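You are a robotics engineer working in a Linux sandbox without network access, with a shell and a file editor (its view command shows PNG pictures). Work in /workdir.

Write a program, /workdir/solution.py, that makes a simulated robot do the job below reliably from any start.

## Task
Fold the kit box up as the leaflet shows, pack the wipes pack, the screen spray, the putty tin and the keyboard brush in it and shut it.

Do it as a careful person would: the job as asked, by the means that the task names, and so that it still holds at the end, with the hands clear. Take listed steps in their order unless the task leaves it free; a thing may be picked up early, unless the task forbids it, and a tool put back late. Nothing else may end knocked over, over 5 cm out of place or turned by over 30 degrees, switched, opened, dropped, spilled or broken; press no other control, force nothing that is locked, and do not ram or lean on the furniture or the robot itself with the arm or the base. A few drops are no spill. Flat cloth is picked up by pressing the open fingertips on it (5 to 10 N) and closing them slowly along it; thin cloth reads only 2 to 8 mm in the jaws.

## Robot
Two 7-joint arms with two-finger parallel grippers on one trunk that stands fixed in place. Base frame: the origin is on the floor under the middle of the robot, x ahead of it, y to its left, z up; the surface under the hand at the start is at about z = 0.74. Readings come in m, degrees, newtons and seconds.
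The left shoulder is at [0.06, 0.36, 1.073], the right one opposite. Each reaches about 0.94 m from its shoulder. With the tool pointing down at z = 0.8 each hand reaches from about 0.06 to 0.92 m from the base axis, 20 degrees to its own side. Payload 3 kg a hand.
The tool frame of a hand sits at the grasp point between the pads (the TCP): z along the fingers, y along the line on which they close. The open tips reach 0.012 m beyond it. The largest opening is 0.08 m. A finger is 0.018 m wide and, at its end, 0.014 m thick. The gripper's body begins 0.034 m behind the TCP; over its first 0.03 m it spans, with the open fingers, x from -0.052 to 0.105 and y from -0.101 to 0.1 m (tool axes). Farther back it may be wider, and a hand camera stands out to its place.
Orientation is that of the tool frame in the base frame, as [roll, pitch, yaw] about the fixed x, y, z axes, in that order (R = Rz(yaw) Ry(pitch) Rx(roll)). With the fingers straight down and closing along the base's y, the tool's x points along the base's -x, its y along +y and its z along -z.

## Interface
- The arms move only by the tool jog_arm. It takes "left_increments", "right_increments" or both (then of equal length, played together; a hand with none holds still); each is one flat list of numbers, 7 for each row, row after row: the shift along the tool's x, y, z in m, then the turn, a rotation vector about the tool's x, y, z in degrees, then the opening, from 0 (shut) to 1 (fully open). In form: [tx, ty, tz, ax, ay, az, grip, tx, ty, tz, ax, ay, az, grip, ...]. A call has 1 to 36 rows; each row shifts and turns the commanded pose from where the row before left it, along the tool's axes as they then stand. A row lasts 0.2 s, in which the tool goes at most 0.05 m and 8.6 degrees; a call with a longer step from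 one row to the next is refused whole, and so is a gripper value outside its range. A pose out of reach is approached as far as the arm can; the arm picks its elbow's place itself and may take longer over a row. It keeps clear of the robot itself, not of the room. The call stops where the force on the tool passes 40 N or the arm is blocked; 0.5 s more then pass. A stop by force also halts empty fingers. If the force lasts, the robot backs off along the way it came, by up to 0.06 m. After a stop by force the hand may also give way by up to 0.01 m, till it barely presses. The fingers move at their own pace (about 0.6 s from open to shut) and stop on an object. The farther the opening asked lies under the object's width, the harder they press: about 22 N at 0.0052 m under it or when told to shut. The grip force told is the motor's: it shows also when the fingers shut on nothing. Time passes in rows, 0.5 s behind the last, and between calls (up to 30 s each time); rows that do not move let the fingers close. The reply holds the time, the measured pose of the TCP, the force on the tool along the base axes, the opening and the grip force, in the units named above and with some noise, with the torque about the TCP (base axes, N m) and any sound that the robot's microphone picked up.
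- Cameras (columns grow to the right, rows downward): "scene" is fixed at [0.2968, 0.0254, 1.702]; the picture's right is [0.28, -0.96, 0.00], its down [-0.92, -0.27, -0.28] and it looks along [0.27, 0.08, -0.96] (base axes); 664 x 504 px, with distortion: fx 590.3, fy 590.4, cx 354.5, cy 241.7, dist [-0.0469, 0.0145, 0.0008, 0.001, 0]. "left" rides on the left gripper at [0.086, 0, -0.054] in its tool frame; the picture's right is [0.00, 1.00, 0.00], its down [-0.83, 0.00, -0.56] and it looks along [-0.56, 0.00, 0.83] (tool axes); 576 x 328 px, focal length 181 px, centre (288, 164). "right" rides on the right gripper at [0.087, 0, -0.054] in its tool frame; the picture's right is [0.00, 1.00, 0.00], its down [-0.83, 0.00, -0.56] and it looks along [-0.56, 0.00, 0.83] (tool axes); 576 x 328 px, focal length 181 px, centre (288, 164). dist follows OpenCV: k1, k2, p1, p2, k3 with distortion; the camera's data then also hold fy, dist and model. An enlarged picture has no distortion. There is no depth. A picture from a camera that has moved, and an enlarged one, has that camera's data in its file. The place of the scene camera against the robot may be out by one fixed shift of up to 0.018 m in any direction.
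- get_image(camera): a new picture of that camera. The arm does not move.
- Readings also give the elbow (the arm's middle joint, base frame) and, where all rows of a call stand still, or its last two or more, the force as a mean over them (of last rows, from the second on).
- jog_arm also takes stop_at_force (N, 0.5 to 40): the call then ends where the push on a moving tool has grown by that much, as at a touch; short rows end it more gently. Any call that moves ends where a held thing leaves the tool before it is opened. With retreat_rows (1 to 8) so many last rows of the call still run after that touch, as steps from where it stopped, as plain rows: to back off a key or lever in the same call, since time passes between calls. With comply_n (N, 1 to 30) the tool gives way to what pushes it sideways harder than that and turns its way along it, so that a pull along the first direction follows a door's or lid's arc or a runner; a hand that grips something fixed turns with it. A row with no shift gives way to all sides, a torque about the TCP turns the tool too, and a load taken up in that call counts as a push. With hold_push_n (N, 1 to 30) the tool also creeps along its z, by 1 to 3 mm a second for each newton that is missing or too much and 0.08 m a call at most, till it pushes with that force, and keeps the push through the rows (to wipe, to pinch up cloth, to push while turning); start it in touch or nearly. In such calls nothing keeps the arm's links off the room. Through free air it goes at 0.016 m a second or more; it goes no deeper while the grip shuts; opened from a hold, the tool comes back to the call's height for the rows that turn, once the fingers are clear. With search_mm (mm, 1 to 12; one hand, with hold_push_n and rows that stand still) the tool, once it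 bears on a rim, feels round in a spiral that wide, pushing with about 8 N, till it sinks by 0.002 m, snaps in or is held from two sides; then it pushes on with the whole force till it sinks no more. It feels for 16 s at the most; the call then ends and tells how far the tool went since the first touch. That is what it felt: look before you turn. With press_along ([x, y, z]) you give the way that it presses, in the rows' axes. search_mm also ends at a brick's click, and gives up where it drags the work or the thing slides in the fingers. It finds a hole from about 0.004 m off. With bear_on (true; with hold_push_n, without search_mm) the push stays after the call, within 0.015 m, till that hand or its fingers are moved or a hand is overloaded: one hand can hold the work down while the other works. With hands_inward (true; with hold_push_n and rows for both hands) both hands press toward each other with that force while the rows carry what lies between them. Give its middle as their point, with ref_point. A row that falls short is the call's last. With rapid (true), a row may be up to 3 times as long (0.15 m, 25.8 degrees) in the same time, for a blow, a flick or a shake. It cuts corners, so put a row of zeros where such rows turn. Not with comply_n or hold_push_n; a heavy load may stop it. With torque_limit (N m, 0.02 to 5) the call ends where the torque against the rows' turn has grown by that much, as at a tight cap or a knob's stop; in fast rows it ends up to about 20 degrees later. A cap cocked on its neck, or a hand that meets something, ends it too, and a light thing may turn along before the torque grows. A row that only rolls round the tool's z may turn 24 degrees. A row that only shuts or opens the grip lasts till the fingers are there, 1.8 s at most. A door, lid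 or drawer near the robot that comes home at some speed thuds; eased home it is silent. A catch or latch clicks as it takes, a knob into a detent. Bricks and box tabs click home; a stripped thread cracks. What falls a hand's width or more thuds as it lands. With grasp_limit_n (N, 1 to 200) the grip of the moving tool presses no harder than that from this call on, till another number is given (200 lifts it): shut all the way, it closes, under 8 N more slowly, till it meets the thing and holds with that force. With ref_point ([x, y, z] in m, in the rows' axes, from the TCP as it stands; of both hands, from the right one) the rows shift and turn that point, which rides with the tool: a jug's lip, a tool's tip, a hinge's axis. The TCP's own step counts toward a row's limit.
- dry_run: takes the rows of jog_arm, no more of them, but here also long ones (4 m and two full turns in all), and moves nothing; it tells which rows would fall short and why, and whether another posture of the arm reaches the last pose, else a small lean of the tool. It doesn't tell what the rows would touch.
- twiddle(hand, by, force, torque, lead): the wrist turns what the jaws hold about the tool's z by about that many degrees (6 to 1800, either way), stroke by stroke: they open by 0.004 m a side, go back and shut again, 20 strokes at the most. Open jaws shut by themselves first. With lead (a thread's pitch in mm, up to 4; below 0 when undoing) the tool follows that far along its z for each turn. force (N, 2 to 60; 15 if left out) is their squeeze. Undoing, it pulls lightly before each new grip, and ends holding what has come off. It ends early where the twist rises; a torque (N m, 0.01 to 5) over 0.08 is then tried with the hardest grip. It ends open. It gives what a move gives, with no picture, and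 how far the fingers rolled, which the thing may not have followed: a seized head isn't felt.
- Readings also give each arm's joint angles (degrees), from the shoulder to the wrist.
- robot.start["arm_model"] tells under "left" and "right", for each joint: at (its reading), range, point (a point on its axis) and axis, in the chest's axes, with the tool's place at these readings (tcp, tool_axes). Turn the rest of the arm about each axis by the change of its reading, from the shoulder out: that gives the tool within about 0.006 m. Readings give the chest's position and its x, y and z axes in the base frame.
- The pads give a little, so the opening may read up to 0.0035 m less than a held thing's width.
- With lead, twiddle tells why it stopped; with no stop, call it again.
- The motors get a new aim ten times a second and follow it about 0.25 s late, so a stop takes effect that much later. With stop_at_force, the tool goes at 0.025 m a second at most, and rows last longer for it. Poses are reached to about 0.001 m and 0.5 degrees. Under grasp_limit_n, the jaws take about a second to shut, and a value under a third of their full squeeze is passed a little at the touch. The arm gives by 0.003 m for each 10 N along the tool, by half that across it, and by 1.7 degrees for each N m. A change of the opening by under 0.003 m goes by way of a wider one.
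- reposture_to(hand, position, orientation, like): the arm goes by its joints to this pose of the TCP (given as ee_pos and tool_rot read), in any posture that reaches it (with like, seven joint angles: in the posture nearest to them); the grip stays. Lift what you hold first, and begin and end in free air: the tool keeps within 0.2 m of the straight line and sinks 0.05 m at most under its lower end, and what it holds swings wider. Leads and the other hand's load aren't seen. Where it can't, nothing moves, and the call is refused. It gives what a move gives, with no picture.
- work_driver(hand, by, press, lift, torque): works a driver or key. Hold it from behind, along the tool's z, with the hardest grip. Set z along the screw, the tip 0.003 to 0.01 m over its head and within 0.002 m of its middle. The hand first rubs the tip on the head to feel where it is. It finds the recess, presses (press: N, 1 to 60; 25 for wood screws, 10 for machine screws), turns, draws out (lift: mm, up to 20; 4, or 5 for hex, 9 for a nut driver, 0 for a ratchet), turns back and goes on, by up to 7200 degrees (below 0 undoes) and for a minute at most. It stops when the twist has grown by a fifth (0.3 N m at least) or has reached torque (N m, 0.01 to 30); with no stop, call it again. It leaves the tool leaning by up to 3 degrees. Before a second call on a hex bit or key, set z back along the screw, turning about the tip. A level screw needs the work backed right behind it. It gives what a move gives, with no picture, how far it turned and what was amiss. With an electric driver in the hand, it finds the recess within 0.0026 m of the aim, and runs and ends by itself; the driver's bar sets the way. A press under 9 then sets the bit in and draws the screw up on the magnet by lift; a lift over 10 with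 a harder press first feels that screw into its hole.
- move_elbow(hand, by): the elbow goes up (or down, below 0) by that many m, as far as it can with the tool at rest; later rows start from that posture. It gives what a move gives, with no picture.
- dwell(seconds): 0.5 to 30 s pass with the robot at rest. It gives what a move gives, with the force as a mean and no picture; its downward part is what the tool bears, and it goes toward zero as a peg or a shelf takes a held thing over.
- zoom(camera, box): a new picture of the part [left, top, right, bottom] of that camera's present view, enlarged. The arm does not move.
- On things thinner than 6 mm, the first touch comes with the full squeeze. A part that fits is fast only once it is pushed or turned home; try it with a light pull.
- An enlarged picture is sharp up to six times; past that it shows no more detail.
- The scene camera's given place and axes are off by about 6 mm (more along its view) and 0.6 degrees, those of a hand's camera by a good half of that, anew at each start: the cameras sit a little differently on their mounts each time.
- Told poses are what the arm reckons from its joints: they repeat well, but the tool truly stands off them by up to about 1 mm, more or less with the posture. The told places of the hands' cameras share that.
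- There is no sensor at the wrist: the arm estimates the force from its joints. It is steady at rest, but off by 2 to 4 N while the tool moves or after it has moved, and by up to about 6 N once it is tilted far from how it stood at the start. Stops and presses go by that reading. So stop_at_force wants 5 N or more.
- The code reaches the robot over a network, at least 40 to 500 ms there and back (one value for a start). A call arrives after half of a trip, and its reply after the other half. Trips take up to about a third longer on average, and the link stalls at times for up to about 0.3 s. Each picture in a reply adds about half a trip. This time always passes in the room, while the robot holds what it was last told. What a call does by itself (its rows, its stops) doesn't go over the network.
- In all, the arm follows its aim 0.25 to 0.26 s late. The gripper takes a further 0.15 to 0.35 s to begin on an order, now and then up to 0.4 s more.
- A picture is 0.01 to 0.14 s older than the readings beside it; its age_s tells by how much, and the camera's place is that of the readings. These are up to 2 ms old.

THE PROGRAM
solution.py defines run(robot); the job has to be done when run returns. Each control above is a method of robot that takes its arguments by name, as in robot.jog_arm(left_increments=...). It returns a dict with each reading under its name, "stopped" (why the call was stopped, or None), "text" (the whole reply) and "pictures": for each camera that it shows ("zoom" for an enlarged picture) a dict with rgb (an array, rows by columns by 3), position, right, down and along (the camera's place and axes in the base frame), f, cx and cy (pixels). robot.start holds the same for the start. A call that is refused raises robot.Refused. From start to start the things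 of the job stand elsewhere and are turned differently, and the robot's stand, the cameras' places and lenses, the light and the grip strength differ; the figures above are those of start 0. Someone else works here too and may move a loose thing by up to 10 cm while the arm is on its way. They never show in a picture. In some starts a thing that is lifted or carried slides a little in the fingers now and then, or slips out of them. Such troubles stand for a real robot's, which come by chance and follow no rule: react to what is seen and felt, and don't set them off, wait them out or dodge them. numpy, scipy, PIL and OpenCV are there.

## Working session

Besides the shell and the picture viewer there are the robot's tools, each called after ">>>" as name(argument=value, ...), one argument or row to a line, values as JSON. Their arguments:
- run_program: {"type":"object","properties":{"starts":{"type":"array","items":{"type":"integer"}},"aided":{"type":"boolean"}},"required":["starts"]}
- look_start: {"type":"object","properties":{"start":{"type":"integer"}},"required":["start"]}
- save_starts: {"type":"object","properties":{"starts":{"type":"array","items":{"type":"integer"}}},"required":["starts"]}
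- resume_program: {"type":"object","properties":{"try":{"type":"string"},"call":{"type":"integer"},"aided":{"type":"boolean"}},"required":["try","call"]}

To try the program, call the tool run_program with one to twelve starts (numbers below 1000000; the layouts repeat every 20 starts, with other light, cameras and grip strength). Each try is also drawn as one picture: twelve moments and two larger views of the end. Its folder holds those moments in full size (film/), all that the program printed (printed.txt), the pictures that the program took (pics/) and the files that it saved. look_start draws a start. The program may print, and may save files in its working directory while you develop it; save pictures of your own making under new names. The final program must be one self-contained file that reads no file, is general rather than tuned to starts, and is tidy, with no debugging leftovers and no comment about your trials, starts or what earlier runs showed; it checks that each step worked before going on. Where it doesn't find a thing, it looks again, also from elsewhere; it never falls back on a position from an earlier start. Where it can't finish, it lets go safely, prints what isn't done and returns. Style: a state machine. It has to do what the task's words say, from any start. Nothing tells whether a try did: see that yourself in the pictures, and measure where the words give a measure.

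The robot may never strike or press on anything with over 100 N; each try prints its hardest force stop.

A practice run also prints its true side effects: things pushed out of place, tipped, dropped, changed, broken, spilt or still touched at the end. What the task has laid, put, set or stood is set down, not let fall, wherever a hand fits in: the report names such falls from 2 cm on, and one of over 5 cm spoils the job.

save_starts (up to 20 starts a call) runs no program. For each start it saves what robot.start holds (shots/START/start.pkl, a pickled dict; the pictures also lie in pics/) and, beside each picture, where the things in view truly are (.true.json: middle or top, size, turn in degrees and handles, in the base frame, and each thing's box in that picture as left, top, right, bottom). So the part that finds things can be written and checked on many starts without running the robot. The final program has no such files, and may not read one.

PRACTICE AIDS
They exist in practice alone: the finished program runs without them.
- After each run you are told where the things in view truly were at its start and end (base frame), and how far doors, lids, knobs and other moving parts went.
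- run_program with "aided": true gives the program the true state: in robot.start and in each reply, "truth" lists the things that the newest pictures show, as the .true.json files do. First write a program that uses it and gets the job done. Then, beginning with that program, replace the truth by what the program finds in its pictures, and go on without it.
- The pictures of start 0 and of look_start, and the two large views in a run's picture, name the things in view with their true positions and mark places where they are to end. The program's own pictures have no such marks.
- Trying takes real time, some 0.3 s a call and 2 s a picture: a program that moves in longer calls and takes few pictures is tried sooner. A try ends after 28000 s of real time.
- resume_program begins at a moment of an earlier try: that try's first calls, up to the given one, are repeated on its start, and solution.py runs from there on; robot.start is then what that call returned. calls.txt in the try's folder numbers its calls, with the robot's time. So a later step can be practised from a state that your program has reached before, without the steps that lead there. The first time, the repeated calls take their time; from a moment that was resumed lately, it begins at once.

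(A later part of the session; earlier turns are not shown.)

>>> run_program(
  starts=[28,29,50,31,33,54,36,58,39,42,43,46],
  aided=true,
)

```text
start 28: the program ran to its end; ended at 677 s after 410 calls; force stops 0; side effects: none; picture: runs/105_start28/film.png
truly, at the start (base frame, m): kit box middle [0.433, -0.017, 0.741], turned 15.0 degrees; wipes pack middle [0.66, 0.134, 0.75], turned 96.0 degrees; kit box inside top [0.432, -0.015, 0.743], turned 15.0 degrees; screen spray middle [0.61, 0.242, 0.75], turned 168.0 degrees; putty tin middle [0.66, -0.122, 0.75], turned -165.0 degrees; keyboard brush middle [0.652, 0.004, 0.749], turned -122.0 degrees; kit box right lid wing middle [0.466, 0.216, 0.741], turned to 0.0 degrees (shut 90.0, open 0.0); kit box right back ear middle [0.504, 0.115, 0.741], turned to 0.0 degrees (shut 90.0, open 0.0); kit box right front ear middle [0.561, -0.095, 0.741], turned to -0.0 degrees (shut 90.0, open 0.0); kit box inner wall middle [0.476, -0.175, 0.741], turned to 0.0 degrees (shut 90.0, open 0.0); kit box lid middle [0.376, 0.188, 0.741], turned to -0.0 degrees (shut 90.0, open 0.0); kit box wall top middle [0.469, -0.149, 0.741], turned to -0.0 degrees (shut 90.0, open 0.0); kit box lid flap middle [0.35, 0.283, 0.741], turned to 0.0 degrees (shut 90.0, open 0.0); box leaflet middle [0.858, 0.02, 0.873], turned -87.0 degrees; kit box front wall middle [0.461, -0.122, 0.741], turned to -0.0 degrees (shut 90.0, open 0.0); kit box back wall middle [0.404, 0.088, 0.741], turned to -0.0 degrees (shut 90.0, open 0.0)
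truly, at the end (base frame, m): kit box inside top [0.506, -0.144, 0.743], turned -7.0 degrees; kit box wall top middle [0.496, -0.226, 0.791], turned to 88.1 degrees (shut 90.0, open 0.0); kit box lid middle [0.506, -0.141, 0.787], turned to 92.1 degrees (shut 90.0, open 0.0); kit box inner wall middle [0.496, -0.222, 0.767], turned to 91.1 degrees (shut 90.0, open 0.0); kit box front wall middle [0.496, -0.229, 0.766], turned to 89.4 degrees (shut 90.0, open 0.0); kit box left lid wing middle [0.431, -0.134, 0.768], turned to 87.8 degrees (shut 90.0, open 0.0); kit box left side middle [0.427, -0.136, 0.766], turned to 89.5 degrees (shut 90.0, open 0.0); kit box right side middle [0.584, -0.155, 0.766], turned to 89.5 degrees (shut 90.0, open 0.0); kit box back wall middle [0.516, -0.062, 0.766], turned to 90.3 degrees (shut 90.0, open 0.0); folded teal t-shirt middle [0.514, -0.429, 0.769], turned -89.0 degrees; folded teal t-shirt middle [0.519, -0.422, 0.75], turned -91.0 degrees; box leaflet middle [0.858, 0.02, 0.873], turned -87.0 degrees
truly, parts that move: kit box right lid wing turns from 90 (shut) to 0 (open) degrees: 0 at the start, -0.1 to 172 on the way, 92.3 at the end; kit box right back ear turns from 90 (shut) to 0 (open) degrees: 0 at the start, -35.7 to 170.2 on the way, 86.4 at the end; kit box right front ear turns from 90 (shut) to 0 (open) degrees: -0 at the start, -35.2 to 137.2 on the way, 89.6 at the end; kit box inner wall turns from 90 (shut) to 0 (open) degrees: 0 at the start, 0 to 110.2 on the way, 91.1 at the end; kit box lid turns from 90 (shut) to 0 (open) degrees: -0 at the start, -2.9 to 92.1 on the way, 92.1 at the end; kit box wall top turns from 90 (shut) to 0 (open) degrees: -0 at the start, -0 to 97.1 on the way, 88.1 at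 the end; kit box lid flap turns from 90 (shut) to 0 (open) degrees: 0 at the start, 0 to 172 on the way, 97.9 at the end; kit box front wall turns from 90 (shut) to 0 (open) degrees: -0 at the start, -0 to 90.5 on the way, 89.4 at the end
pack thing: a move ended early: stopped in row 16 (left hand): the held thing left the tool; the commanded pose is now the measured one
TROUBLE pack_thing a move ended early: stopped in row 16 (left hand): the held thing left the tool; the commanded pose is now the measured one
su0 pb15 ssw15 fsw53 ffe67 sfw86 rfw103 lfw108 mr128 fbe144 slf164 clf213(gap18) rbw236 pt255 pt267! ts270 cp273 pt276 pt289 cp297 pt300 pt312 cp320 pt323 pt335 cp343 pt346 pt358 cp366 tts369 tw381 sl394 cl407

start 29: the program ran to its end; ended at 744 s after 389 calls; force stops 0; side effects: none; picture: runs/105_start29/film.png
truly, at the start (base frame, m): kit box middle [0.545, -0.061, 0.741], turned 32.0 degrees; wipes pack middle [0.768, -0.113, 0.75], turned 76.0 degrees; kit box inside top [0.544, -0.059, 0.743], turned 32.0 degrees; screen spray middle [0.656, 0.221, 0.75], turned 176.0 degrees; putty tin middle [0.758, -0.241, 0.75], turned -95.0 degrees; keyboard brush middle [0.799, 0.189, 0.749], turned -65.0 degrees; kit box right lid wing middle [0.511, 0.172, 0.741], turned to 0.0 degrees (shut 90.0, open 0.0); kit box left front ear middle [0.515, -0.209, 0.741], turned to -0.0 degrees (shut 90.0, open 0.0); kit box inner wall middle [0.631, -0.2, 0.741], turned to -0.0 degrees (shut 90.0, open 0.0); kit box wall top middle [0.617, -0.177, 0.741], turned to -0.0 degrees (shut 90.0, open 0.0); kit box front wall middle [0.602, -0.153, 0.741], turned to -0.0 degrees (shut 90.0, open 0.0); kit box lid middle [0.433, 0.12,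 0.741], turned to -0.0 degrees (shut 90.0, open 0.0); kit box right back ear middle [0.576, 0.086, 0.741], turned to 0.0 degrees (shut 90.0, open 0.0); kit box back wall middle [0.488, 0.032, 0.741], turned to -0.0 degrees (shut 90.0, open 0.0); kit box lid flap middle [0.381, 0.204, 0.741], turned to 0.0 degrees (shut 90.0, open 0.0); folded teal t-shirt middle [0.614, -0.479, 0.769], turned -89.0 degrees
truly, at the end (base frame, m): kit box inside top [0.523, -0.132, 0.743], turned -7.0 degrees; kit box wall top middle [0.512, -0.214, 0.791], turned to 88.7 degrees (shut 90.0, open 0.0); kit box lid middle [0.523, -0.129, 0.787], turned to 92.1 degrees (shut 90.0, open 0.0); kit box inner wall middle [0.513, -0.211, 0.766], turned to 90.4 degrees (shut 90.0, open 0.0); kit box front wall middle [0.512, -0.218, 0.766], turned to 89.4 degrees (shut 90.0, open 0.0); kit box left lid wing middle [0.448, -0.122, 0.768], turned to 87.8 degrees (shut 90.0, open 0.0); kit box left side middle [0.444, -0.124, 0.766], turned to 89.5 degrees (shut 90.0, open 0.0); kit box right side middle [0.601, -0.144, 0.766], turned to 89.5 degrees (shut 90.0, open 0.0); kit box back wall middle [0.533, -0.051, 0.766], turned to 90.4 degrees (shut 90.0, open 0.0); folded teal t-shirt middle [0.614, -0.479, 0.769], turned -89.0 degrees; folded teal t-shirt middle [0.619, -0.472, 0.75], turned -91.0 degrees; box leaflet middle [0.98, 0.007, 0.873], turned -80.0 degrees
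truly, parts that move: kit box right lid wing turns from 90 (shut) to 0 (open) degrees: 0 at the start, 0 to 172 on the way, 92.5 at the end; kit box left front ear turns from 90 (shut) to 0 (open) degrees: -0 at the start, -39.6 to 142.3 on the way, 89.6 at the end; kit box inner wall turns from 90 (shut) to 0 (open) degrees: -0 at the start, -0 to 110 on the way, 90.4 at the end; kit box wall top turns from 90 (shut) to 0 (open) degrees: -0 at the start, -0 to 96.6 on the way, 88.7 at the end; kit box front wall turns from 90 (shut) to 0 (open) degrees: -0 at the start, -0 to 90.5 on the way, 89.4 at the end; kit box lid turns from 90 (shut) to 0 (open) degrees: -0 at the start, -3.2 to 92.1 on the way, 92.1 at the end; kit box right back ear turns from 90 (shut) to 0 (open) degrees: 0 at the start, -34.5 to 171.4 on the way, 84.9 at the end; kit box back wall turns from 90 (shut) to 0 (open) degrees: -0 at the start, -7.7 to 90.5 on the way, 90.4 at the end

su0 pb15 ssw15 fsw52 ffe66 sfw84 rfw101 lfw106 mr121 fbe137 slf158 clf209(gap16) rbw232 pt252 pt267 cp275 pt278 pt290 cp298 pt301 pt313 cp321 pt324 pt336 cp344 tts347 tw359 sl374 cl386

start 50: the program ran to its end; ended at 674 s after 399 calls; force stops 0; side effects: none; picture: runs/105_start50/film.png
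truly, at the start (base frame, m): kit box middle [0.39, -0.07, 0.741], turned 12.0 degrees; wipes pack middle [0.592, 0.093, 0.75], turned -163.0 degrees; kit box inside top [0.389, -0.068, 0.743], turned 12.0 degrees; screen spray middle [0.487, 0.263, 0.75], turned -12.0 degrees; putty tin middle [0.623, -0.226, 0.75], turned -169.0 degrees; keyboard brush middle [0.614, 0.019, 0.749], turned 170.0 degrees; kit box right lid wing middle [0.436, 0.161, 0.741], turned to 0.0 degrees (shut 90.0, open 0.0); folded teal t-shirt middle [0.464, -0.479, 0.769], turned -89.0 degrees; kit box inner wall middle [0.424, -0.23, 0.741], turned to 0.0 degrees (shut 90.0, open 0.0); folded teal t-shirt middle [0.469, -0.472, 0.75], turned -91.0 degrees; kit box right front ear middle [0.514, -0.156, 0.741], turned to -0.0 degrees (shut 90.0, open 0.0); kit box right back ear middle [0.468, 0.058, 0.741], turned to 0.0 degrees (shut 90.0, open 0.0); kit box lid middle [0.345, 0.138, 0.741], turned to 0.0 degrees (shut 90.0, open 0.0); kit box wall top middle [0.418, -0.203, 0.741], turned to -0.0 degrees (shut 90.0, open 0.0); kit box lid flap middle [0.324, 0.234, 0.741], turned to 0.0 degrees (shut 90.0, open 0.0); kit box front wall middle [0.412, -0.176, 0.741], turned to -0.0 degrees (shut 90.0, open 0.0)
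truly, at the end (base frame, m): kit box inside top [0.485, -0.188, 0.743], turned -7.0 degrees; kit box wall top middle [0.475, -0.27, 0.791], turned to 89.3 degrees (shut 90.0, open 0.0); kit box lid middle [0.486, -0.185, 0.787], turned to 92.1 degrees (shut 90.0, open 0.0); kit box inner wall middle [0.475, -0.267, 0.766], turned to 89.9 degrees (shut 90.0, open 0.0); kit box front wall middle [0.474, -0.274, 0.766], turned to 89.4 degrees (shut 90.0, open 0.0); kit box right lid wing middle [0.559, -0.197, 0.768], turned to 92.2 degrees (shut 90.0, open 0.0); kit box left lid wing middle [0.411, -0.178, 0.768], turned to 87.8 degrees (shut 90.0, open 0.0); kit box right side middle [0.564, -0.2, 0.766], turned to 89.5 degrees (shut 90.0, open 0.0); kit box left side middle [0.407, -0.18, 0.766], turned to 89.7 degrees (shut 90.0, open 0.0); kit box back wall middle [0.496, -0.107, 0.766], turned to 90.4 degrees (shut 90.0, open 0.0); folded teal t-shirt middle [0.464, -0.479, 0.769], turned -89.0 degrees; folded teal t-shirt middle [0.469, -0.472, 0.75], turned -91.0 degrees; box leaflet middle [0.788, 0.071, 0.873], turned -93.0 degrees
truly, parts that move: kit box right lid wing turns from 90 (shut) to 0 (open) degrees: 0 at the start, -0.1 to 172 on the way, 92.2 at the end; kit box inner wall turns from 90 (shut) to 0 (open) degrees: 0 at the start, 0 to 109.3 on the way, 89.9 at the end; kit box right front ear turns from 90 (shut) to 0 (open) degrees: -0 at the start, -36.1 to 139.3 on the way, 89.6 at the end; kit box right back ear turns from 90 (shut) to 0 (open) degrees: 0 at the start, -36.6 to 172 on the way, 84 at the end; kit box lid turns from 90 (shut) to 0 (open) degrees: 0 at the start, -2.4 to 92.1 on the way, 92.1 at the end; kit box wall top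 turns from 90 (shut) to 0 (open) degrees: -0 at the start, -0 to 97.3 on the way, 89.3 at the end; kit box lid flap turns from 90 (shut) to 0 (open) degrees: 0 at the start, 0 to 172 on the way, 97.9 at the end; kit box front wall turns from 90 (shut) to 0 (open) degrees: -0 at the start, -0 to 90.5 on the way, 89.4 at the end

su0 pb15 ssw28(gap14) fsw63 ffe77 sfw96 rfw113 lfw118 mr133 fbe149 slf168 clf219(gap19) rbw242 pt261 pt273 cp281 pt284 pt300 cp308 pt311 pt324 cp332 pt335 pt347 cp355 tts358 tw370 sl384 cl396

start 31: the program ran to its end; ended at 946 s after 483 calls; force stops 1, the hardest at 44 N; side effects: none; picture: runs/105_start31/film.png
truly, at the start (base frame, m): kit box middle [0.533, -0.03, 0.741], turned 18.0 degrees; wipes pack middle [0.704, 0.113, 0.75], turned 79.0 degrees; kit box inside top [0.532, -0.028, 0.743], turned 18.0 degrees; screen spray middle [0.809, 0.251, 0.75], turned 80.0 degrees; putty tin middle [0.741, -0.087, 0.75], turned 48.0 degrees; keyboard brush middle [0.762, 0.021, 0.749], turned 140.0 degrees; kit box inner wall middle [0.583, -0.186, 0.741], turned to 0.0 degrees (shut 90.0, open 0.0); kit box wall top middle [0.574, -0.16, 0.741], turned to -0.0 degrees (shut 90.0, open 0.0); folded teal t-shirt middle [0.564, -0.429, 0.769], turned -89.0 degrees; kit box front wall middle [0.566, -0.134, 0.741], turned to -0.0 degrees (shut 90.0, open 0.0); folded teal t-shirt middle [0.569, -0.422, 0.75], turned -91.0 degrees; kit box right front ear middle [0.665, -0.103, 0.741], turned to -0.0 degrees (shut 90.0, open 0.0); kit box left front ear middle [0.468, -0.166, 0.741], turned to -0.0 degrees (shut 90.0, open 0.0); kit box lid flap middle [0.439, 0.266, 0.741], turned to 0.0 degrees (shut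 90.0, open 0.0); kit box lid middle [0.468, 0.172, 0.741], turned to 0.0 degrees (shut 90.0, open 0.0); kit box right lid wing middle [0.557, 0.204, 0.741], turned to 0.0 degrees (shut 90.0, open 0.0)
truly, at the end (base frame, m): kit box inside top [0.524, -0.097, 0.743], turned -8.0 degrees; kit box wall top middle [0.513, -0.179, 0.79], turned to 94.7 degrees (shut 90.0, open 0.0); kit box lid middle [0.525, -0.094, 0.787], turned to 92.1 degrees (shut 90.0, open 0.0); kit box inner wall middle [0.514, -0.175, 0.766], turned to 84.5 degrees (shut 90.0, open 0.0); kit box front wall middle [0.513, -0.182, 0.766], turned to 89.5 degrees (shut 90.0, open 0.0); kit box left lid wing middle [0.45, -0.086, 0.768], turned to 87.8 degrees (shut 90.0, open 0.0); kit box left side middle [0.446, -0.088, 0.766], turned to 89.8 degrees (shut 90.0, open 0.0); kit box right side middle [0.603, -0.109, 0.766], turned to 89.8 degrees (shut 90.0, open 0.0); kit box back wall middle [0.535, -0.015, 0.766], turned to 90.3 degrees (shut 90.0, open 0.0); folded teal t-shirt middle [0.564, -0.429, 0.769], turned -89.0 degrees; folded teal t-shirt middle [0.569, -0.422, 0.75], turned -91.0 degrees; box leaflet middle [0.929, 0.002, 0.873], turned -89.0 degrees
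truly, parts that move: kit box inner wall turns from 90 (shut) to 0 (open) degrees: 0 at the start, 0 to 106.9 on the way, 84.5 at the end; kit box wall top turns from 90 (shut) to 0 (open) degrees: -0 at the start, -0 to 97.9 on the way, 94.7 at the end; kit box front wall turns from 90 (shut) to 0 (open) degrees: -0 at the start, -0 to 90.6 on the way, 89.5 at the end; kit box right front ear turns from 90 (shut) to 0 (open) degrees: -0 at the start, -57 to 138.8 on the way, 89.6 at the end; kit box left front ear turns from 90 (shut) to 0 (open) degrees: -0 at the start, -1.5 to 141.6 on the way, 89.6 at the end; kit box lid flap turns from 90 (shut) to 0 (open) degrees: 0 at the start, 0 to 172 on the way, 98.2 at the end; kit box lid turns from 90 (shut) to 0 (open) degrees: 0 at the start, -2 to 92.1 on the way, 92.1 at the end; kit box right lid wing turns from 90 (shut) to 0 (open) degrees: 0 at the start, 0 to 172 on the way, 92.9 at the end
roll front wall: a move ended early: stopped in row 13 (right hand): the force on the tool passed its limit at 44 N (the readings are from after the stop); the commanded pose is now the measured one
pick thing: the putty tin stood on edge
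tuck wing: a move ended early: stopped in row 6 (left hand): the force on the tool changed by as much as was asked; the commanded pose now lies on the row's line, as far along as the tool got
TROUBLE roll_front_wall a move ended early: stopped in row 13 (right hand): the force on the tool passed its limit at 44 N (the readings are from after the stop); the commanded pose is now the measured one
TROUBLE pick_thing the putty tin stood on edge
TROUBLE tuck_wing a move ended early: stopped in row 6 (left hand): the force on the tool changed by as much as was asked; the commanded pose now lies on the row's line, as far along as the tool got
su0 pb15 ssw15 fsw55 ffe69 sfw87 rfw106! ts114 rfw117 lfw129 mr144 fbe164 slf184 clf232(gap17) rbw255 pt275 pt287 cp295 pt298 pt310 cp318 pt321! ts336 cp339 pt342 pt354 cp362 pt365 pt389 cp397 tts400 tw413! ts433 cp436 tts439 tw453 sl467 cl480

start 33: the program ran to its end; ended at 658 s after 388 calls; force stops 1, the hardest at 40 N; side effects: none; picture: runs/105_start33/film.png
truly, at the start (base frame, m): kit box middle [0.544, -0.06, 0.741], turned 17.0 degrees; wipes pack middle [0.734, 0.011, 0.75], turned -109.0 degrees; kit box inside top [0.543, -0.058, 0.743], turned 17.0 degrees; screen spray middle [0.721, 0.133, 0.75], turned 156.0 degrees; putty tin middle [0.684, -0.306, 0.75], turned 141.0 degrees; keyboard brush middle [0.746, -0.213, 0.749], turned 121.0 degrees; kit box right lid wing middle [0.572, 0.173, 0.741], turned to 0.0 degrees (shut 90.0, open 0.0); kit box lid middle [0.483, 0.144, 0.741], turned to 0.0 degrees (shut 90.0, open 0.0); kit box lid flap middle [0.455, 0.238, 0.741], turned to -0.0 degrees (shut 90.0, open 0.0); kit box right back ear middle [0.612, 0.074, 0.741], turned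 to 0.0 degrees (shut 90.0, open 0.0); kit box back wall middle [0.513, 0.044, 0.741], turned to -0.0 degrees (shut 90.0, open 0.0); kit box inner wall middle [0.591, -0.217, 0.741], turned to 0.0 degrees (shut 90.0, open 0.0); kit box wall top middle [0.583, -0.191, 0.741], turned to -0.0 degrees (shut 90.0, open 0.0); kit box left lid wing middle [0.393, 0.12, 0.741], turned to 0.0 degrees (shut 90.0, open 0.0); kit box front wall middle [0.575, -0.164, 0.741], turned to -0.0 degrees (shut 90.0, open 0.0); kit box left front ear middle [0.476, -0.195, 0.741], turned to -0.0 degrees (shut 90.0, open 0.0)
truly, at the end (base frame, m): kit box inside top [0.514, -0.126, 0.743], turned -7.0 degrees; kit box wall top middle [0.503, -0.208, 0.79], turned to 91.3 degrees (shut 90.0, open 0.0); kit box lid middle [0.514, -0.123, 0.787], turned to 92.1 degrees (shut 90.0, open 0.0); kit box inner wall middle [0.504, -0.204, 0.766], turned to 87.8 degrees (shut 90.0, open 0.0); kit box front wall middle [0.503, -0.212, 0.766], turned to 89.4 degrees (shut 90.0, open 0.0); kit box right lid wing middle [0.587, -0.135, 0.768], turned to 92.2 degrees (shut 90.0, open 0.0); kit box left lid wing middle [0.439, -0.116, 0.768], turned to 87.8 degrees (shut 90.0, open 0.0); kit box right side middle [0.592, -0.138, 0.766], turned to 89.5 degrees (shut 90.0, open 0.0); kit box left side middle [0.435, -0.118, 0.766], turned to 89.5 degrees (shut 90.0, open 0.0); kit box back wall middle [0.524, -0.045, 0.766], turned to 90.4 degrees (shut 90.0, open 0.0); box leaflet middle [0.92, -0.046, 0.873], turned -84.0 degrees; folded teal t-shirt middle [0.564, -0.579, 0.769], turned -89.0 degrees; folded teal t-shirt middle [0.569, -0.572, 0.75], turned -91.0 degrees
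truly, parts that move: kit box right lid wing turns from 90 (shut) to 0 (open) degrees: 0 at the start, -0.1 to 172 on the way, 92.2 at the end; kit box lid turns from 90 (shut) to 0 (open) degrees: 0 at the start, -3 to 92.1 on the way, 92.1 at the end; kit box lid flap turns from 90 (shut) to 0 (open) degrees: -0 at the start, -0 to 172 on the way, 97.8 at the end; kit box right back ear turns from 90 (shut) to 0 (open) degrees: 0 at the start, -33.3 to 172 on the way, 84 at the end; kit box back wall turns from 90 (shut) to 0 (open) degrees: -0 at the start, -6.7 to 90.5 on the way, 90.4 at the end; kit box inner wall turns from 90 (shut) to 0 (open) degrees: 0 at the start, 0 to 109.7 on the way, 87.8 at the end; kit box wall top turns from 90 (shut) to 0 (open) degrees: -0 at the start, -0 to 97.3 on the way, 91.3 at the end; kit box left lid wing turns from 90 (shut) to 0 (open) degrees: 0 at the start, 0 to 98.3 on the way, 87.8 at the end

su0 pb15 ssw15 fsw55 ffe69 sfw87 rfw103 lfw108 mr125 fbe141 slf161 clf209(gap17) rbw234 pt254 pt266 cp274 pt277 pt289 cp297 pt300 pt312 cp320 pt323 pt335 cp343 tts346 tw358 sl372 cl385

start 54: the program ran to its end; ended at 638 s after 403 calls; force stops 0; side effects: none; picture: runs/105_start54/film.png
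truly, at the start (base frame, m): kit box middle [0.475, 0.051, 0.741], turned 24.0 degrees; wipes pack middle [0.723, 0.116, 0.75], turned -92.0 degrees; kit box inside top [0.474, 0.052, 0.743], turned 24.0 degrees; screen spray middle [0.613, 0.313, 0.75], turned -12.0 degrees; putty tin middle [0.714, -0.045, 0.75], turned 1.0 degrees; keyboard brush middle [0.724, 0.031, 0.749], turned -1.0 degrees; kit box inner wall middle [0.542, -0.099, 0.741], turned to -0.0 degrees (shut 90.0, open 0.0); kit box wall top middle [0.531, -0.074, 0.741], turned to -0.0 degrees (shut 90.0, open 0.0); kit box front wall middle [0.519, -0.049, 0.741], turned to -0.0 degrees (shut 90.0, open 0.0); kit box left front ear middle [0.425, -0.092, 0.741], turned to -0.0 degrees (shut 90.0, open 0.0); kit box right front ear middle [0.614, -0.008, 0.741], turned to -0.0 degrees (shut 90.0, open 0.0); folded teal t-shirt middle [0.564, -0.429, 0.769], turned -89.0 degrees; folded teal t-shirt middle [0.569, -0.422, 0.75], turned -91.0 degrees; kit box left side middle [0.38, 0.009, 0.741], turned to 0.0 degrees (shut 90.0, open 0.0); kit box right back ear middle [0.526, 0.192, 0.741], turned to 0.0 degrees (shut 90.0, open 0.0); kit box right lid wing middle [0.473, 0.286, 0.741], turned to 0.0 degrees (shut 90.0, open 0.0)
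truly, at the end (base frame, m): kit box inside top [0.504, -0.149, 0.743], turned -8.0 degrees; kit box wall top middle [0.493, -0.231, 0.79], turned to 94.3 degrees (shut 90.0, open 0.0); kit box lid middle [0.504, -0.146, 0.787], turned to 92.1 degrees (shut 90.0, open 0.0); kit box inner wall middle [0.493, -0.228, 0.766], turned to 84.9 degrees (shut 90.0, open 0.0); kit box front wall middle [0.492, -0.235, 0.766], turned to 89.5 degrees (shut 90.0, open 0.0); kit box lid flap middle [0.494, -0.221, 0.764], turned to 97.6 degrees (shut 90.0, open 0.0); kit box left lid wing middle [0.429, -0.139, 0.768], turned to 87.8 degrees (shut 90.0, open 0.0); kit box right side middle [0.582, -0.162, 0.766], turned to 89.8 degrees (shut 90.0, open 0.0); kit box left side middle [0.425, -0.14, 0.766], turned to 89.8 degrees (shut 90.0, open 0.0); kit box back wall middle [0.515, -0.068, 0.766], turned to 90.4 degrees (shut 90.0, open 0.0); folded teal t-shirt middle [0.564, -0.429, 0.769], turned -89.0 degrees; folded teal t-shirt middle [0.569, -0.422, 0.75], turned -91.0 degrees; box leaflet middle [0.93, 0.058, 0.873], turned -94.0 degrees
truly, parts that move: kit box inner wall turns from 90 (shut) to 0 (open) degrees: -0 at the start, -0 to 109.2 on the way, 84.9 at the end; kit box wall top turns from 90 (shut) to 0 (open) degrees: -0 at the start, -0 to 96.9 on the way, 94.3 at the end; kit box front wall turns from 90 (shut) to 0 (open) degrees: -0 at the start, -0 to 90.5 on the way, 89.5 at the end; kit box left front ear turns from 90 (shut) to 0 (open) degrees: -0 at the start, -31.4 to 141 on the way, 89.6 at the end; kit box right front ear turns from 90 (shut) to 0 (open) degrees: -0 at the start, -36.6 to 141.5 on the way, 89.6 at the end; kit box left side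 turns from 90 (shut) to 0 (open) degrees: 0 at the start, -0.1 to 149.2 on the way, 89.8 at the end; kit box right back ear turns from 90 (shut) to 0 (open) degrees: 0 at the start, -37.1 to 171.5 on the way, 85 at the end; kit box right lid wing turns from 90 (shut) to 0 (open) degrees: 0 at the start, -0.1 to 172 on the way, 91.7 at the end
fold back ears: the holding hand found no card under it
TROUBLE fold_back_ears the holding hand found no card under it
su0 pb15 ssw15 fsw55 ffe69 sfw87 rfw103 lfw108 mr122 fbe138! ts148 fbe151 slf171 clf221(gap18) rbw244 pt264 pt276 cp284 pt287 pt303 cp311 pt314 pt326 cp334 pt337 pt349 cp357 tts360 tw373 sl387 cl400

start 36: the program ran to its end; ended at 724 s after 386 calls; force stops 0; side effects: none; picture: runs/105_start36/film.png
truly, at the start (base frame, m): kit box middle [0.497, 0.02, 0.741], turned 6.0 degrees; wipes pack middle [0.663, 0.16, 0.75], turned -61.0 degrees; kit box inside top [0.497, 0.021, 0.743], turned 6.0 degrees; screen spray middle [0.718, 0.34, 0.75], turned -12.0 degrees; putty tin middle [0.688, -0.12, 0.75], turned -137.0 degrees; keyboard brush middle [0.727, 0.009, 0.749], turned -146.0 degrees; kit box right lid wing middle [0.57, 0.243, 0.741], turned to 0.0 degrees (shut 90.0, open 0.0); kit box lid middle [0.477, 0.231, 0.741], turned to 0.0 degrees (shut 90.0, open 0.0); kit box inner wall middle [0.513, -0.144, 0.741], turned to 0.0 degrees (shut 90.0, open 0.0); kit box lid flap middle [0.467, 0.329, 0.741], turned to 0.0 degrees (shut 90.0, open 0.0); kit box wall top middle [0.511, -0.116, 0.741], turned to -0.0 degrees (shut 90.0, open 0.0); folded teal t-shirt middle [0.564, -0.379, 0.769], turned -89.0 degrees; kit box right front ear middle [0.611, -0.08, 0.741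], turned to -0.0 degrees (shut 90.0, open 0.0); kit box front wall middle [0.508, -0.089, 0.741], turned to -0.0 degrees (shut 90.0, open 0.0); kit box right back ear middle [0.59, 0.137, 0.741], turned to 0.0 degrees (shut 90.0, open 0.0); folded teal t-shirt middle [0.569, -0.373, 0.75], turned -91.0 degrees
truly, at the end (base frame, m): kit box inside top [0.533, -0.054, 0.743], turned -7.0 degrees; kit box wall top middle [0.523, -0.136, 0.79], turned to 92.0 degrees (shut 90.0, open 0.0); kit box lid middle [0.533, -0.051, 0.787], turned to 92.1 degrees (shut 90.0, open 0.0); kit box inner wall middle [0.523, -0.132, 0.766], turned to 87.1 degrees (shut 90.0, open 0.0); kit box front wall middle [0.522, -0.139, 0.766], turned to 89.4 degrees (shut 90.0, open 0.0); kit box left lid wing middle [0.458, -0.044, 0.768], turned to 87.8 degrees (shut 90.0, open 0.0); kit box left side middle [0.454, -0.046, 0.766], turned to 89.5 degrees (shut 90.0, open 0.0); kit box right side middle [0.611, -0.065, 0.766], turned to 89.6 degrees (shut 90.0, open 0.0); kit box back wall middle [0.543, 0.028, 0.766], turned to 90.4 degrees (shut 90.0, open 0.0); folded teal t-shirt middle [0.564, -0.379, 0.769], turned -89.0 degrees; folded teal t-shirt middle [0.569, -0.373, 0.75], turned -91.0 degrees; box leaflet middle [0.913, 0.167, 0.873], turned -91.0 degrees
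truly, parts that move: kit box right lid wing turns from 90 (shut) to 0 (open) degrees: 0 at the start, 0 to 172 on the way, 92.8 at the end; kit box lid turns from 90 (shut) to 0 (open) degrees: 0 at the start, -3.2 to 92.1 on the way, 92.1 at the end; kit box inner wall turns from 90 (shut) to 0 (open) degrees: 0 at the start, 0 to 111.2 on the way, 87.1 at the end; kit box lid flap turns from 90 (shut) to 0 (open) degrees: 0 at the start, 0 to 172 on the way, 98.2 at the end; kit box wall top turns from 90 (shut) to 0 (open) degrees: -0 at the start, -0 to 97.5 on the way, 92 at the end; kit box right front ear turns from 90 (shut) to 0 (open) degrees: -0 at the start, -45.2 to 139.3 on the way, 89.6 at the end; kit box front wall turns from 90 (shut) to 0 (open) degrees: -0 at the start, -0 to 90.5 on the way, 89.4 at the end; kit box right back ear turns from 90 (shut) to 0 (open) degrees: 0 at the start, -45.7 to 171.4 on the way, 82.2 at the end

su0 pb15 ssw15 fsw52 ffe66 sfw85 rfw102 lfw107 mr126 fbe142 slf162 clf209(gap17) rbw233 pt253 pt265 cp273 pt276 pt288 cp296 pt299 pt311 cp319 pt322 pt334 cp342 tts345 tw357 sl371 cl383

start 58: the program ran to its end; ended at 652 s after 406 calls; force stops 0; side effects: none; picture: runs/105_start58/film.png
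truly, at the start (base frame, m): kit box middle [0.449, -0.073, 0.741], turned 22.0 degrees; wipes pack middle [0.732, -0.048, 0.75], turned -117.0 degrees; kit box inside top [0.448, -0.072, 0.743], turned 22.0 degrees; screen spray middle [0.716, 0.177, 0.75], turned 2.0 degrees; putty tin middle [0.653, -0.125, 0.75], turned 5.0 degrees; keyboard brush middle [0.658, 0.069, 0.749], turned -92.0 degrees; kit box inner wall middle [0.511, -0.225, 0.741], turned to 0.0 degrees (shut 90.0, open 0.0); kit box wall top middle [0.501, -0.2, 0.741], turned to -0.0 degrees (shut 90.0, open 0.0); kit box right front ear middle [0.586, -0.136, 0.741], turned to -0.0 degrees (shut 90.0, open 0.0); kit box front wall middle [0.49, -0.174, 0.741], turned to -0.0 degrees (shut 90.0, open 0.0); kit box left front ear middle [0.395, -0.214, 0.741], turned to -0.0 degrees (shut 90.0, open 0.0); kit box right side middle [0.545, -0.034, 0.741], turned to -0.0 degrees (shut 90.0, open 0.0); kit box right lid wing middle [0.454, 0.161, 0.741], turned to 0.0 degrees (shut 90.0, open 0.0); folded teal t-shirt middle [0.514, -0.479, 0.769], turned -89.0 degrees; folded teal t-shirt middle [0.519, -0.472, 0.75], turned -91.0 degrees; kit box left side middle [0.353, -0.113, 0.741], turned to -0.0 degrees (shut 90.0, open 0.0)
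truly, at the end (base frame, m): kit box middle [0.521, -0.101, 0.741], turned -7.0 degrees; kit box wall top middle [0.511, -0.182, 0.79], turned to 93.0 degrees (shut 90.0, open 0.0); kit box lid middle [0.522, -0.097, 0.787], turned to 92.1 degrees (shut 90.0, open 0.0); kit box inner wall middle [0.512, -0.178, 0.766], turned to 86.2 degrees (shut 90.0, open 0.0); kit box front wall middle [0.511, -0.185, 0.766], turned to 89.4 degrees (shut 90.0, open 0.0); kit box left lid wing middle [0.447, -0.089, 0.768], turned to 87.8 degrees (shut 90.0, open 0.0); kit box right side middle [0.6, -0.111, 0.766], turned to 89.7 degrees (shut 90.0, open 0.0); kit box left side middle [0.443, -0.091, 0.766], turned to 89.7 degrees (shut 90.0, open 0.0); kit box back wall middle [0.532, -0.018, 0.766], turned to 90.4 degrees (shut 90.0, open 0.0); folded teal t-shirt middle [0.514, -0.479, 0.769], turned -89.0 degrees; folded teal t-shirt middle [0.519, -0.472, 0.75], turned -91.0 degrees; box leaflet middle [0.894, -0.01, 0.873], turned -92.0 degrees
truly, parts that move: kit box inner wall turns from 90 (shut) to 0 (open) degrees: 0 at the start, 0 to 109.4 on the way, 86.2 at the end; kit box wall top turns from 90 (shut) to 0 (open) degrees: -0 at the start, -0 to 97.2 on the way, 93 at the end; kit box right front ear turns from 90 (shut) to 0 (open) degrees: -0 at the start, -37.9 to 140.4 on the way, 89.6 at the end; kit box front wall turns from 90 (shut) to 0 (open) degrees: -0 at the start, -0 to 90.5 on the way, 89.4 at the end; kit box left front ear turns from 90 (shut) to 0 (open) degrees: -0 at the start, -39.2 to 137.7 on the way, 89.6 at the end; kit box right side turns from 90 (shut) to 0 (open) degrees: -0 at the start, -0 to 150.6 on the way, 89.7 at the end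; kit box right lid wing turns from 90 (shut) to 0 (open) degrees: 0 at the start, -0.1 to 172 on the way, 91.8 at the end; kit box left side turns from 90 (shut) to 0 (open) degrees: -0 at the start, -0.1 to 151.1 on the way, 89.7 at the end

su0 pb18 ssw18 fsw76 ffe90 sfw108 rfw124 lfw129 mr143 fbe159 slf179 clf228(gap18) rbw251 pt271 pt283 cp291 pt294 pt306 cp314 pt317 pt329 cp337 pt340 pt352 cp360 tts363 tw376 sl390 cl403

start 39: the program ran to its end; ended at 650 s after 392 calls; force stops 1, the hardest at 40 N; side effects: none; picture: runs/105_start39/film.png
truly, at the start (base frame, m): kit box middle [0.475, -0.047, 0.741], turned 25.0 degrees; wipes pack middle [0.694, 0.06, 0.75], turned 177.0 degrees; kit box inside top [0.474, -0.046, 0.743], turned 25.0 degrees; screen spray middle [0.661, 0.166, 0.75], turned -56.0 degrees; putty tin middle [0.693, -0.278, 0.75], turned 128.0 degrees; keyboard brush middle [0.682, -0.092, 0.749], turned 72.0 degrees; kit box inner wall middle [0.544, -0.196, 0.741], turned to 0.0 degrees (shut 90.0, open 0.0); kit box left front ear middle [0.427, -0.19, 0.741], turned to -0.0 degrees (shut 90.0, open 0.0); kit box wall top middle [0.532, -0.171, 0.741], turned to -0.0 degrees (shut 90.0, open 0.0); kit box front wall middle [0.521, -0.146, 0.741], turned to -0.0 degrees (shut 90.0, open 0.0); kit box left side middle [0.381, -0.091, 0.741], turned to -0.0 degrees (shut 90.0, open 0.0); kit box right front ear middle [0.615, -0.104, 0.741], turned to -0.0 degrees (shut 90.0, open 0.0); kit box right back ear middle [0.524, 0.095, 0.741], turned to 0.0 degrees (shut 90.0, open 0.0); kit box right lid wing middle [0.47, 0.188, 0.741], turned to 0.0 degrees (shut 90.0, open 0.0); kit box right side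 middle [0.569, -0.004, 0.741], turned to -0.0 degrees (shut 90.0, open 0.0); kit box back wall middle [0.429, 0.052, 0.741], turned to -0.0 degrees (shut 90.0, open 0.0)
truly, at the end (base frame, m): kit box inside top [0.503, -0.154, 0.743], turned -7.0 degrees; kit box wall top middle [0.493, -0.236, 0.791], turned to 86.9 degrees (shut 90.0, open 0.0); kit box lid middle [0.504, -0.151, 0.787], turned to 92.1 degrees (shut 90.0, open 0.0); kit box inner wall middle [0.493, -0.232, 0.767], turned to 92.2 degrees (shut 90.0, open 0.0); kit box front wall middle [0.492, -0.239, 0.766], turned to 89.4 degrees (shut 90.0, open 0.0); kit box left lid wing middle [0.429, -0.144, 0.768], turned to 87.8 degrees (shut 90.0, open 0.0); kit box left side middle [0.424, -0.145, 0.766], turned to 89.5 degrees (shut 90.0, open 0.0); kit box right side middle [0.582, -0.165, 0.766], turned to 89.5 degrees (shut 90.0, open 0.0); kit box back wall middle [0.514, -0.072, 0.766], turned to 90.4 degrees (shut 90.0, open 0.0); folded teal t-shirt middle [0.514, -0.529, 0.769], turned -89.0 degrees; folded teal t-shirt middle [0.519, -0.523, 0.75], turned -91.0 degrees; box leaflet middle [0.865, -0.019, 0.873], turned -88.0 degrees
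truly, parts that move: kit box inner wall turns from 90 (shut) to 0 (open) degrees: 0 at the start, 0 to 110.1 on the way, 92.2 at the end; kit box left front ear turns from 90 (shut) to 0 (open) degrees: -0 at the start, -31.2 to 142.3 on the way, 89.6 at the end; kit box wall top turns from 90 (shut) to 0 (open) degrees: -0 at the start, -0 to 94.3 on the way, 86.9 at the end; kit box front wall turns from 90 (shut) to 0 (open) degrees: -0 at the start, -0 to 90.7 on the way, 89.4 at the end; kit box left side turns from 90 (shut) to 0 (open) degrees: -0 at the start, -0.1 to 149.1 on the way, 89.5 at the end; kit box right front ear turns from 90 (shut) to 0 (open) degrees: -0 at the start, -47.6 to 138.7 on the way, 89.6 at the end; kit box right back ear turns from 90 (shut) to 0 (open) degrees: 0 at the start, -48 to 169.1 on the way, 84.5 at the end; kit box right lid wing turns from 90 (shut) to 0 (open) degrees: 0 at the start, 0 to 172 on the way, 92.2 at the end

su0 pb15 ssw15 fsw53 ffe67 sfw85 rfw102 lfw108 mr131 fbe147 slf168 clf218(gap17) rbw241 pt260 pt272 cp280 pt283 pt295 cp303 pt306 pt318 cp326 pt329 pt341 cp349 tts352 tw364 sl377 cl389

start 42: the program ran to its end; ended at 774 s after 386 calls; force stops 0; side effects: none; picture: runs/105_start42/film.png
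truly, at the start (base frame, m): kit box middle [0.528, 0.044, 0.741], turned 30.0 degrees; wipes pack middle [0.736, 0.197, 0.75], turned 42.0 degrees; kit box inside top [0.527, 0.046, 0.743], turned 30.0 degrees; screen spray middle [0.747, 0.323, 0.75], turned 133.0 degrees; putty tin middle [0.744, -0.018, 0.75], turned 27.0 degrees; keyboard brush middle [0.758, 0.065, 0.749], turned -41.0 degrees; kit box right lid wing middle [0.5, 0.278, 0.741], turned to 0.0 degrees (shut 90.0, open 0.0); kit box lid flap middle [0.371, 0.313, 0.741], turned to 0.0 degrees (shut 90.0, open 0.0); kit box right back ear middle [0.563, 0.19, 0.741], turned to 0.0 degrees (shut 90.0, open 0.0); kit box lid middle [0.421, 0.228, 0.741], turned to -0.0 degrees (shut 90.0, open 0.0); kit box left front ear middle [0.494, -0.103, 0.741], turned to -0.0 degrees (shut 90.0, open 0.0); kit box front wall middle [0.583, -0.05, 0.741], turned to -0.0 degrees (shut 90.0, open 0.0); kit box wall top middle [0.597, -0.074, 0.741], turned to -0.0 degrees (shut 90.0, open 0.0); kit box inner wall middle [0.611, -0.097, 0.741], turned to 0.0 degrees (shut 90.0, open 0.0); kit box left side middle [0.438, -0.008, 0.741], turned to 0.0 degrees (shut 90.0, open 0.0); kit box back wall middle [0.473, 0.138, 0.741], turned to -0.0 degrees (shut 90.0, open 0.0)
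truly, at the end (base frame, m): kit box inside top [0.538, -0.021, 0.743], turned -7.0 degrees; kit box wall top middle [0.527, -0.103, 0.79], turned to 94.1 degrees (shut 90.0, open 0.0); kit box lid middle [0.538, -0.018, 0.787], turned to 92.1 degrees (shut 90.0, open 0.0); kit box inner wall middle [0.528, -0.1, 0.766], turned to 85.1 degrees (shut 90.0, open 0.0); kit box front wall middle [0.527, -0.107, 0.766], turned to 89.4 degrees (shut 90.0, open 0.0); kit box lid flap middle [0.529, -0.093, 0.764], turned to 98.3 degrees (shut 90.0, open 0.0); kit box left lid wing middle [0.463, -0.011, 0.768], turned to 87.8 degrees (shut 90.0, open 0.0); kit box right side middle [0.616, -0.033, 0.766], turned to 89.8 degrees (shut 90.0, open 0.0); kit box left side middle [0.459, -0.013, 0.766], turned to 89.8 degrees (shut 90.0, open 0.0); kit box back wall middle [0.548, 0.06, 0.766], turned to 90.3 degrees (shut 90.0, open 0.0); folded teal t-shirt middle [0.564, -0.379, 0.769], turned -89.0 degrees; folded teal t-shirt middle [0.569, -0.372, 0.75], turned -91.0 degrees; box leaflet middle [0.927, 0.094, 0.873], turned -89.0 degrees
truly, parts that move: kit box right lid wing turns from 90 (shut) to 0 (open) degrees: 0 at the start, -0.1 to 172 on the way, 93.1 at the end; kit box lid flap turns from 90 (shut) to 0 (open) degrees: 0 at the start, 0 to 172 on the way, 98.3 at the end; kit box right back ear turns from 90 (shut) to 0 (open) degrees: 0 at the start, -37.3 to 169.4 on the way, 83 at the end; kit box lid turns from 90 (shut) to 0 (open) degrees: -0 at the start, -3 to 92.1 on the way, 92.1 at the end; kit box left front ear turns from 90 (shut) to 0 (open) degrees: -0 at the start, -44.1 to 138.1 on the way, 89.6 at the end; kit box front wall turns from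 90 (shut) to 0 (open) degrees: -0 at the start, -0 to 90.5 on the way, 89.4 at the end; kit box wall top turns from 90 (shut) to 0 (open) degrees: -0 at the start, -0 to 97.6 on the way, 94.1 at the end; kit box inner wall turns from 90 (shut) to 0 (open) degrees: 0 at the start, 0 to 109.3 on the way, 85.1 at the end

su0 pb15 ssw15 fsw56 ffe70 sfw89 rfw105 lfw110 mr125 fbe141 slf160 clf209(gap16) rbw233 pt252 pt264 cp272 pt275 pt287 cp295 pt298 pt310 cp318 pt321 pt333 cp341 tts344 tw356 sl370 cl383

start 43: the program ran to its end; ended at 641 s after 388 calls; force stops 0; side effects: none; picture: runs/105_start43/film.png
truly, at the start (base frame, m): kit box middle [0.422, -0.013, 0.741], turned 18.0 degrees; wipes pack middle [0.614, 0.031, 0.75], turned 116.0 degrees; kit box inside top [0.421, -0.011, 0.743], turned 18.0 degrees; screen spray middle [0.608, 0.134, 0.75], turned -77.0 degrees; putty tin middle [0.513, -0.254, 0.75], turned 88.0 degrees; keyboard brush middle [0.638, -0.227, 0.749], turned -102.0 degrees; kit box right back ear middle [0.487, 0.122, 0.741], turned to 0.0 degrees (shut 90.0, open 0.0); kit box inner wall middle [0.473, -0.169, 0.741], turned to 0.0 degrees (shut 90.0, open 0.0); kit box wall top middle [0.465, -0.143, 0.741], turned to -0.0 degrees (shut 90.0, open 0.0); kit box right side middle [0.521, 0.019, 0.741], turned to -0.0 degrees (shut 90.0, open 0.0); kit box back wall middle [0.388, 0.09, 0.741], turned to -0.0 degrees (shut 90.0, open 0.0); kit box right lid wing middle [0.444, 0.221, 0.741], turned to 0.0 degrees (shut 90.0, open 0.0); kit box front wall middle [0.456, -0.116, 0.741], turned to -0.0 degrees (shut 90.0, open 0.0); kit box right front ear middle [0.555, -0.085, 0.741], turned to -0.0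 degrees (shut 90.0, open 0.0); kit box lid middle [0.356, 0.189, 0.741], turned to 0.0 degrees (shut 90.0, open 0.0); kit box left front ear middle [0.358, -0.15, 0.741], turned to -0.0 degrees (shut 90.0, open 0.0)
truly, at the end (base frame, m): kit box inside top [0.499, -0.162, 0.743], turned -7.0 degrees; kit box wall top middle [0.488, -0.244, 0.79], turned to 93.9 degrees (shut 90.0, open 0.0); kit box lid middle [0.499, -0.159, 0.787], turned to 92.1 degrees (shut 90.0, open 0.0); kit box inner wall middle [0.489, -0.24, 0.766], turned to 85.2 degrees (shut 90.0, open 0.0); kit box front wall middle [0.488, -0.248, 0.766], turned to 89.4 degrees (shut 90.0, open 0.0); kit box left lid wing middle [0.424, -0.152, 0.768], turned to 87.8 degrees (shut 90.0, open 0.0); kit box left side middle [0.42, -0.154, 0.766], turned to 89.8 degrees (shut 90.0, open 0.0); kit box right side middle [0.577, -0.174, 0.766], turned to 89.7 degrees (shut 90.0, open 0.0); kit box back wall middle [0.509, -0.081, 0.766], turned to 90.4 degrees (shut 90.0, open 0.0); folded teal t-shirt middle [0.464, -0.479, 0.769], turned -89.0 degrees; box leaflet middle [0.812, 0.033, 0.873], turned -93.0 degrees; folded teal t-shirt middle [0.469, -0.472, 0.75], turned -91.0 degrees
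truly, parts that move: kit box right back ear turns from 90 (shut) to 0 (open) degrees: 0 at the start, -35.2 to 170.8 on the way, 84.4 at the end; kit box inner wall turns from 90 (shut) to 0 (open) degrees: 0 at the start, 0 to 111.3 on the way, 85.2 at the end; kit box wall top turns from 90 (shut) to 0 (open) degrees: -0 at the start, -0 to 97 on the way, 93.9 at the end; kit box right side turns from 90 (shut) to 0 (open) degrees: -0 at the start, -0 to 149.9 on the way, 89.7 at the end; kit box back wall turns from 90 (shut) to 0 (open) degrees: -0 at the start, -8.4 to 90.5 on the way, 90.4 at the end; kit box right lid wing turns from 90 (shut) to 0 (open) degrees: 0 at the start, 0 to 172 on the way, 92.3 at the end; kit box front wall turns from 90 (shut) to 0 (open) degrees: -0 at the start, -0 to 90.5 on the way, 89.4 at the end; kit box right front ear turns from 90 (shut) to 0 (open) degrees: -0 at the start, -34.7 to 141.5 on the way, 89.6 at the end

su0 pb15 ssw15 fsw52 ffe66 sfw84 rfw100 lfw105 mr127 fbe143 slf163 clf212(gap18) rbw235 pt254 pt266 cp274 pt277 pt289 cp297 pt300 pt313 cp321 pt324 pt336 cp344 tts347 tw359 sl373 cl385

start 46: the program ran to its end; ended at 807 s after 450 calls; force stops 0; side effects: none; picture: runs/105_start46/film.png
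truly, at the start (base frame, m): kit box middle [0.437, 0.152, 0.741], turned -19.0 degrees; wipes pack middle [0.673, 0.162, 0.75], turned -25.0 degrees; kit box inside top [0.437, 0.153, 0.743], turned -19.0 degrees; screen spray middle [0.684, 0.267, 0.75], turned -118.0 degrees; putty tin middle [0.668, -0.069, 0.75], turned -42.0 degrees; keyboard brush middle [0.586, 0.046, 0.749], turned 2.0 degrees; kit box lid middle [0.505, 0.353, 0.741], turned to -0.0 degrees (shut 90.0, open 0.0); kit box right lid wing middle [0.595, 0.325, 0.741], turned to 0.0 degrees (shut 90.0, open 0.0); kit box lid flap middle [0.538, 0.446, 0.741], turned to -0.0 degrees (shut 90.0, open 0.0); kit box back wall middle [0.472, 0.255, 0.741], turned to -0.0 degrees (shut 90.0, open 0.0); kit box left lid wing middle [0.418, 0.386, 0.741], turned to 0.0 degrees (shut 90.0, open 0.0); kit box right back ear middle [0.57, 0.221, 0.741], turned to 0.0 degrees (shut 90.0, open 0.0); kit box left back ear middle [0.374, 0.288, 0.741], turned to 0.0 degrees (shut 90.0, open 0.0); kit box right side middle [0.535, 0.118, 0.741], turned to -0.0 degrees (shut 90.0, open 0.0); kit box right front ear middle [0.499, 0.014, 0.741], turned to -0.0 degrees (shut 90.0, open 0.0); kit box left side middle [0.339, 0.185, 0.741], turned to -0.0 degrees (shut 90.0, open 0.0)
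truly, at the end (base frame, m): kit box inside top [0.537, -0.039, 0.743], turned -7.0 degrees; kit box wall top middle [0.527, -0.121, 0.791], turned to 87.1 degrees (shut 90.0, open 0.0); kit box lid middle [0.537, -0.036, 0.787], turned to 92.1 degrees (shut 90.0, open 0.0); kit box inner wall middle [0.527, -0.117, 0.767], turned to 92.1 degrees (shut 90.0, open 0.0); kit box front wall middle [0.526, -0.124, 0.766], turned to 89.4 degrees (shut 90.0, open 0.0); kit box left lid wing middle [0.462, -0.029, 0.768], turned to 87.8 degrees (shut 90.0, open 0.0); kit box left side middle [0.458, -0.031, 0.766], turned to 89.5 degrees (shut 90.0, open 0.0); kit box right side middle [0.615, -0.05, 0.766], turned to 89.5 degrees (shut 90.0, open 0.0); kit box back wall middle [0.547, 0.043, 0.766], turned to 90.3 degrees (shut 90.0, open 0.0); folded teal t-shirt middle [0.514, -0.379, 0.769], turned -89.0 degrees; folded teal t-shirt middle [0.519, -0.372, 0.75], turned -91.0 degrees; box leaflet middle [0.865, 0.107, 0.873], turned -95.0 degrees
truly, parts that move: kit box lid turns from 90 (shut) to 0 (open) degrees: -0 at the start, -3.8 to 92.1 on the way, 92.1 at the end; kit box right lid wing turns from 90 (shut) to 0 (open) degrees: 0 at the start, 0 to 172 on the way, 92.5 at the end; kit box lid flap turns from 90 (shut) to 0 (open) degrees: -0 at the start, -0 to 172 on the way, 98 at the end; kit box back wall turns from 90 (shut) to 0 (open) degrees: -0 at the start, -9.1 to 90.5 on the way, 90.3 at the end; kit box left lid wing turns from 90 (shut) to 0 (open) degrees: 0 at the start, 0 to 90.9 on the way, 87.8 at the end; kit box right back ear turns from 90 (shut) to 0 (open) degrees: 0 at the start, -37.7 to 168.3 on the way, 83.8 at the end; kit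 box left back ear turns from 90 (shut) to 0 (open) degrees: 0 at the start, -34.9 to 172 on the way, 90 at the end; kit box right side turns from 90 (shut) to 0 (open) degrees: -0 at the start, -0 to 150.5 on the way, 89.5 at the end

su0 pb15(gap10) ssw41 fsw89 ffe103 sfw121 rfw138 lfw145 mr160 fbe176 slf196 clf244(gap18) rbw267 pt288 pt300 cp308 pt311 pt323 cp331 pt334 pt346 cp354 pt357 cw364 cp381 pt384 pt396 cp404 tts407 tw420 sl434 cl447
```

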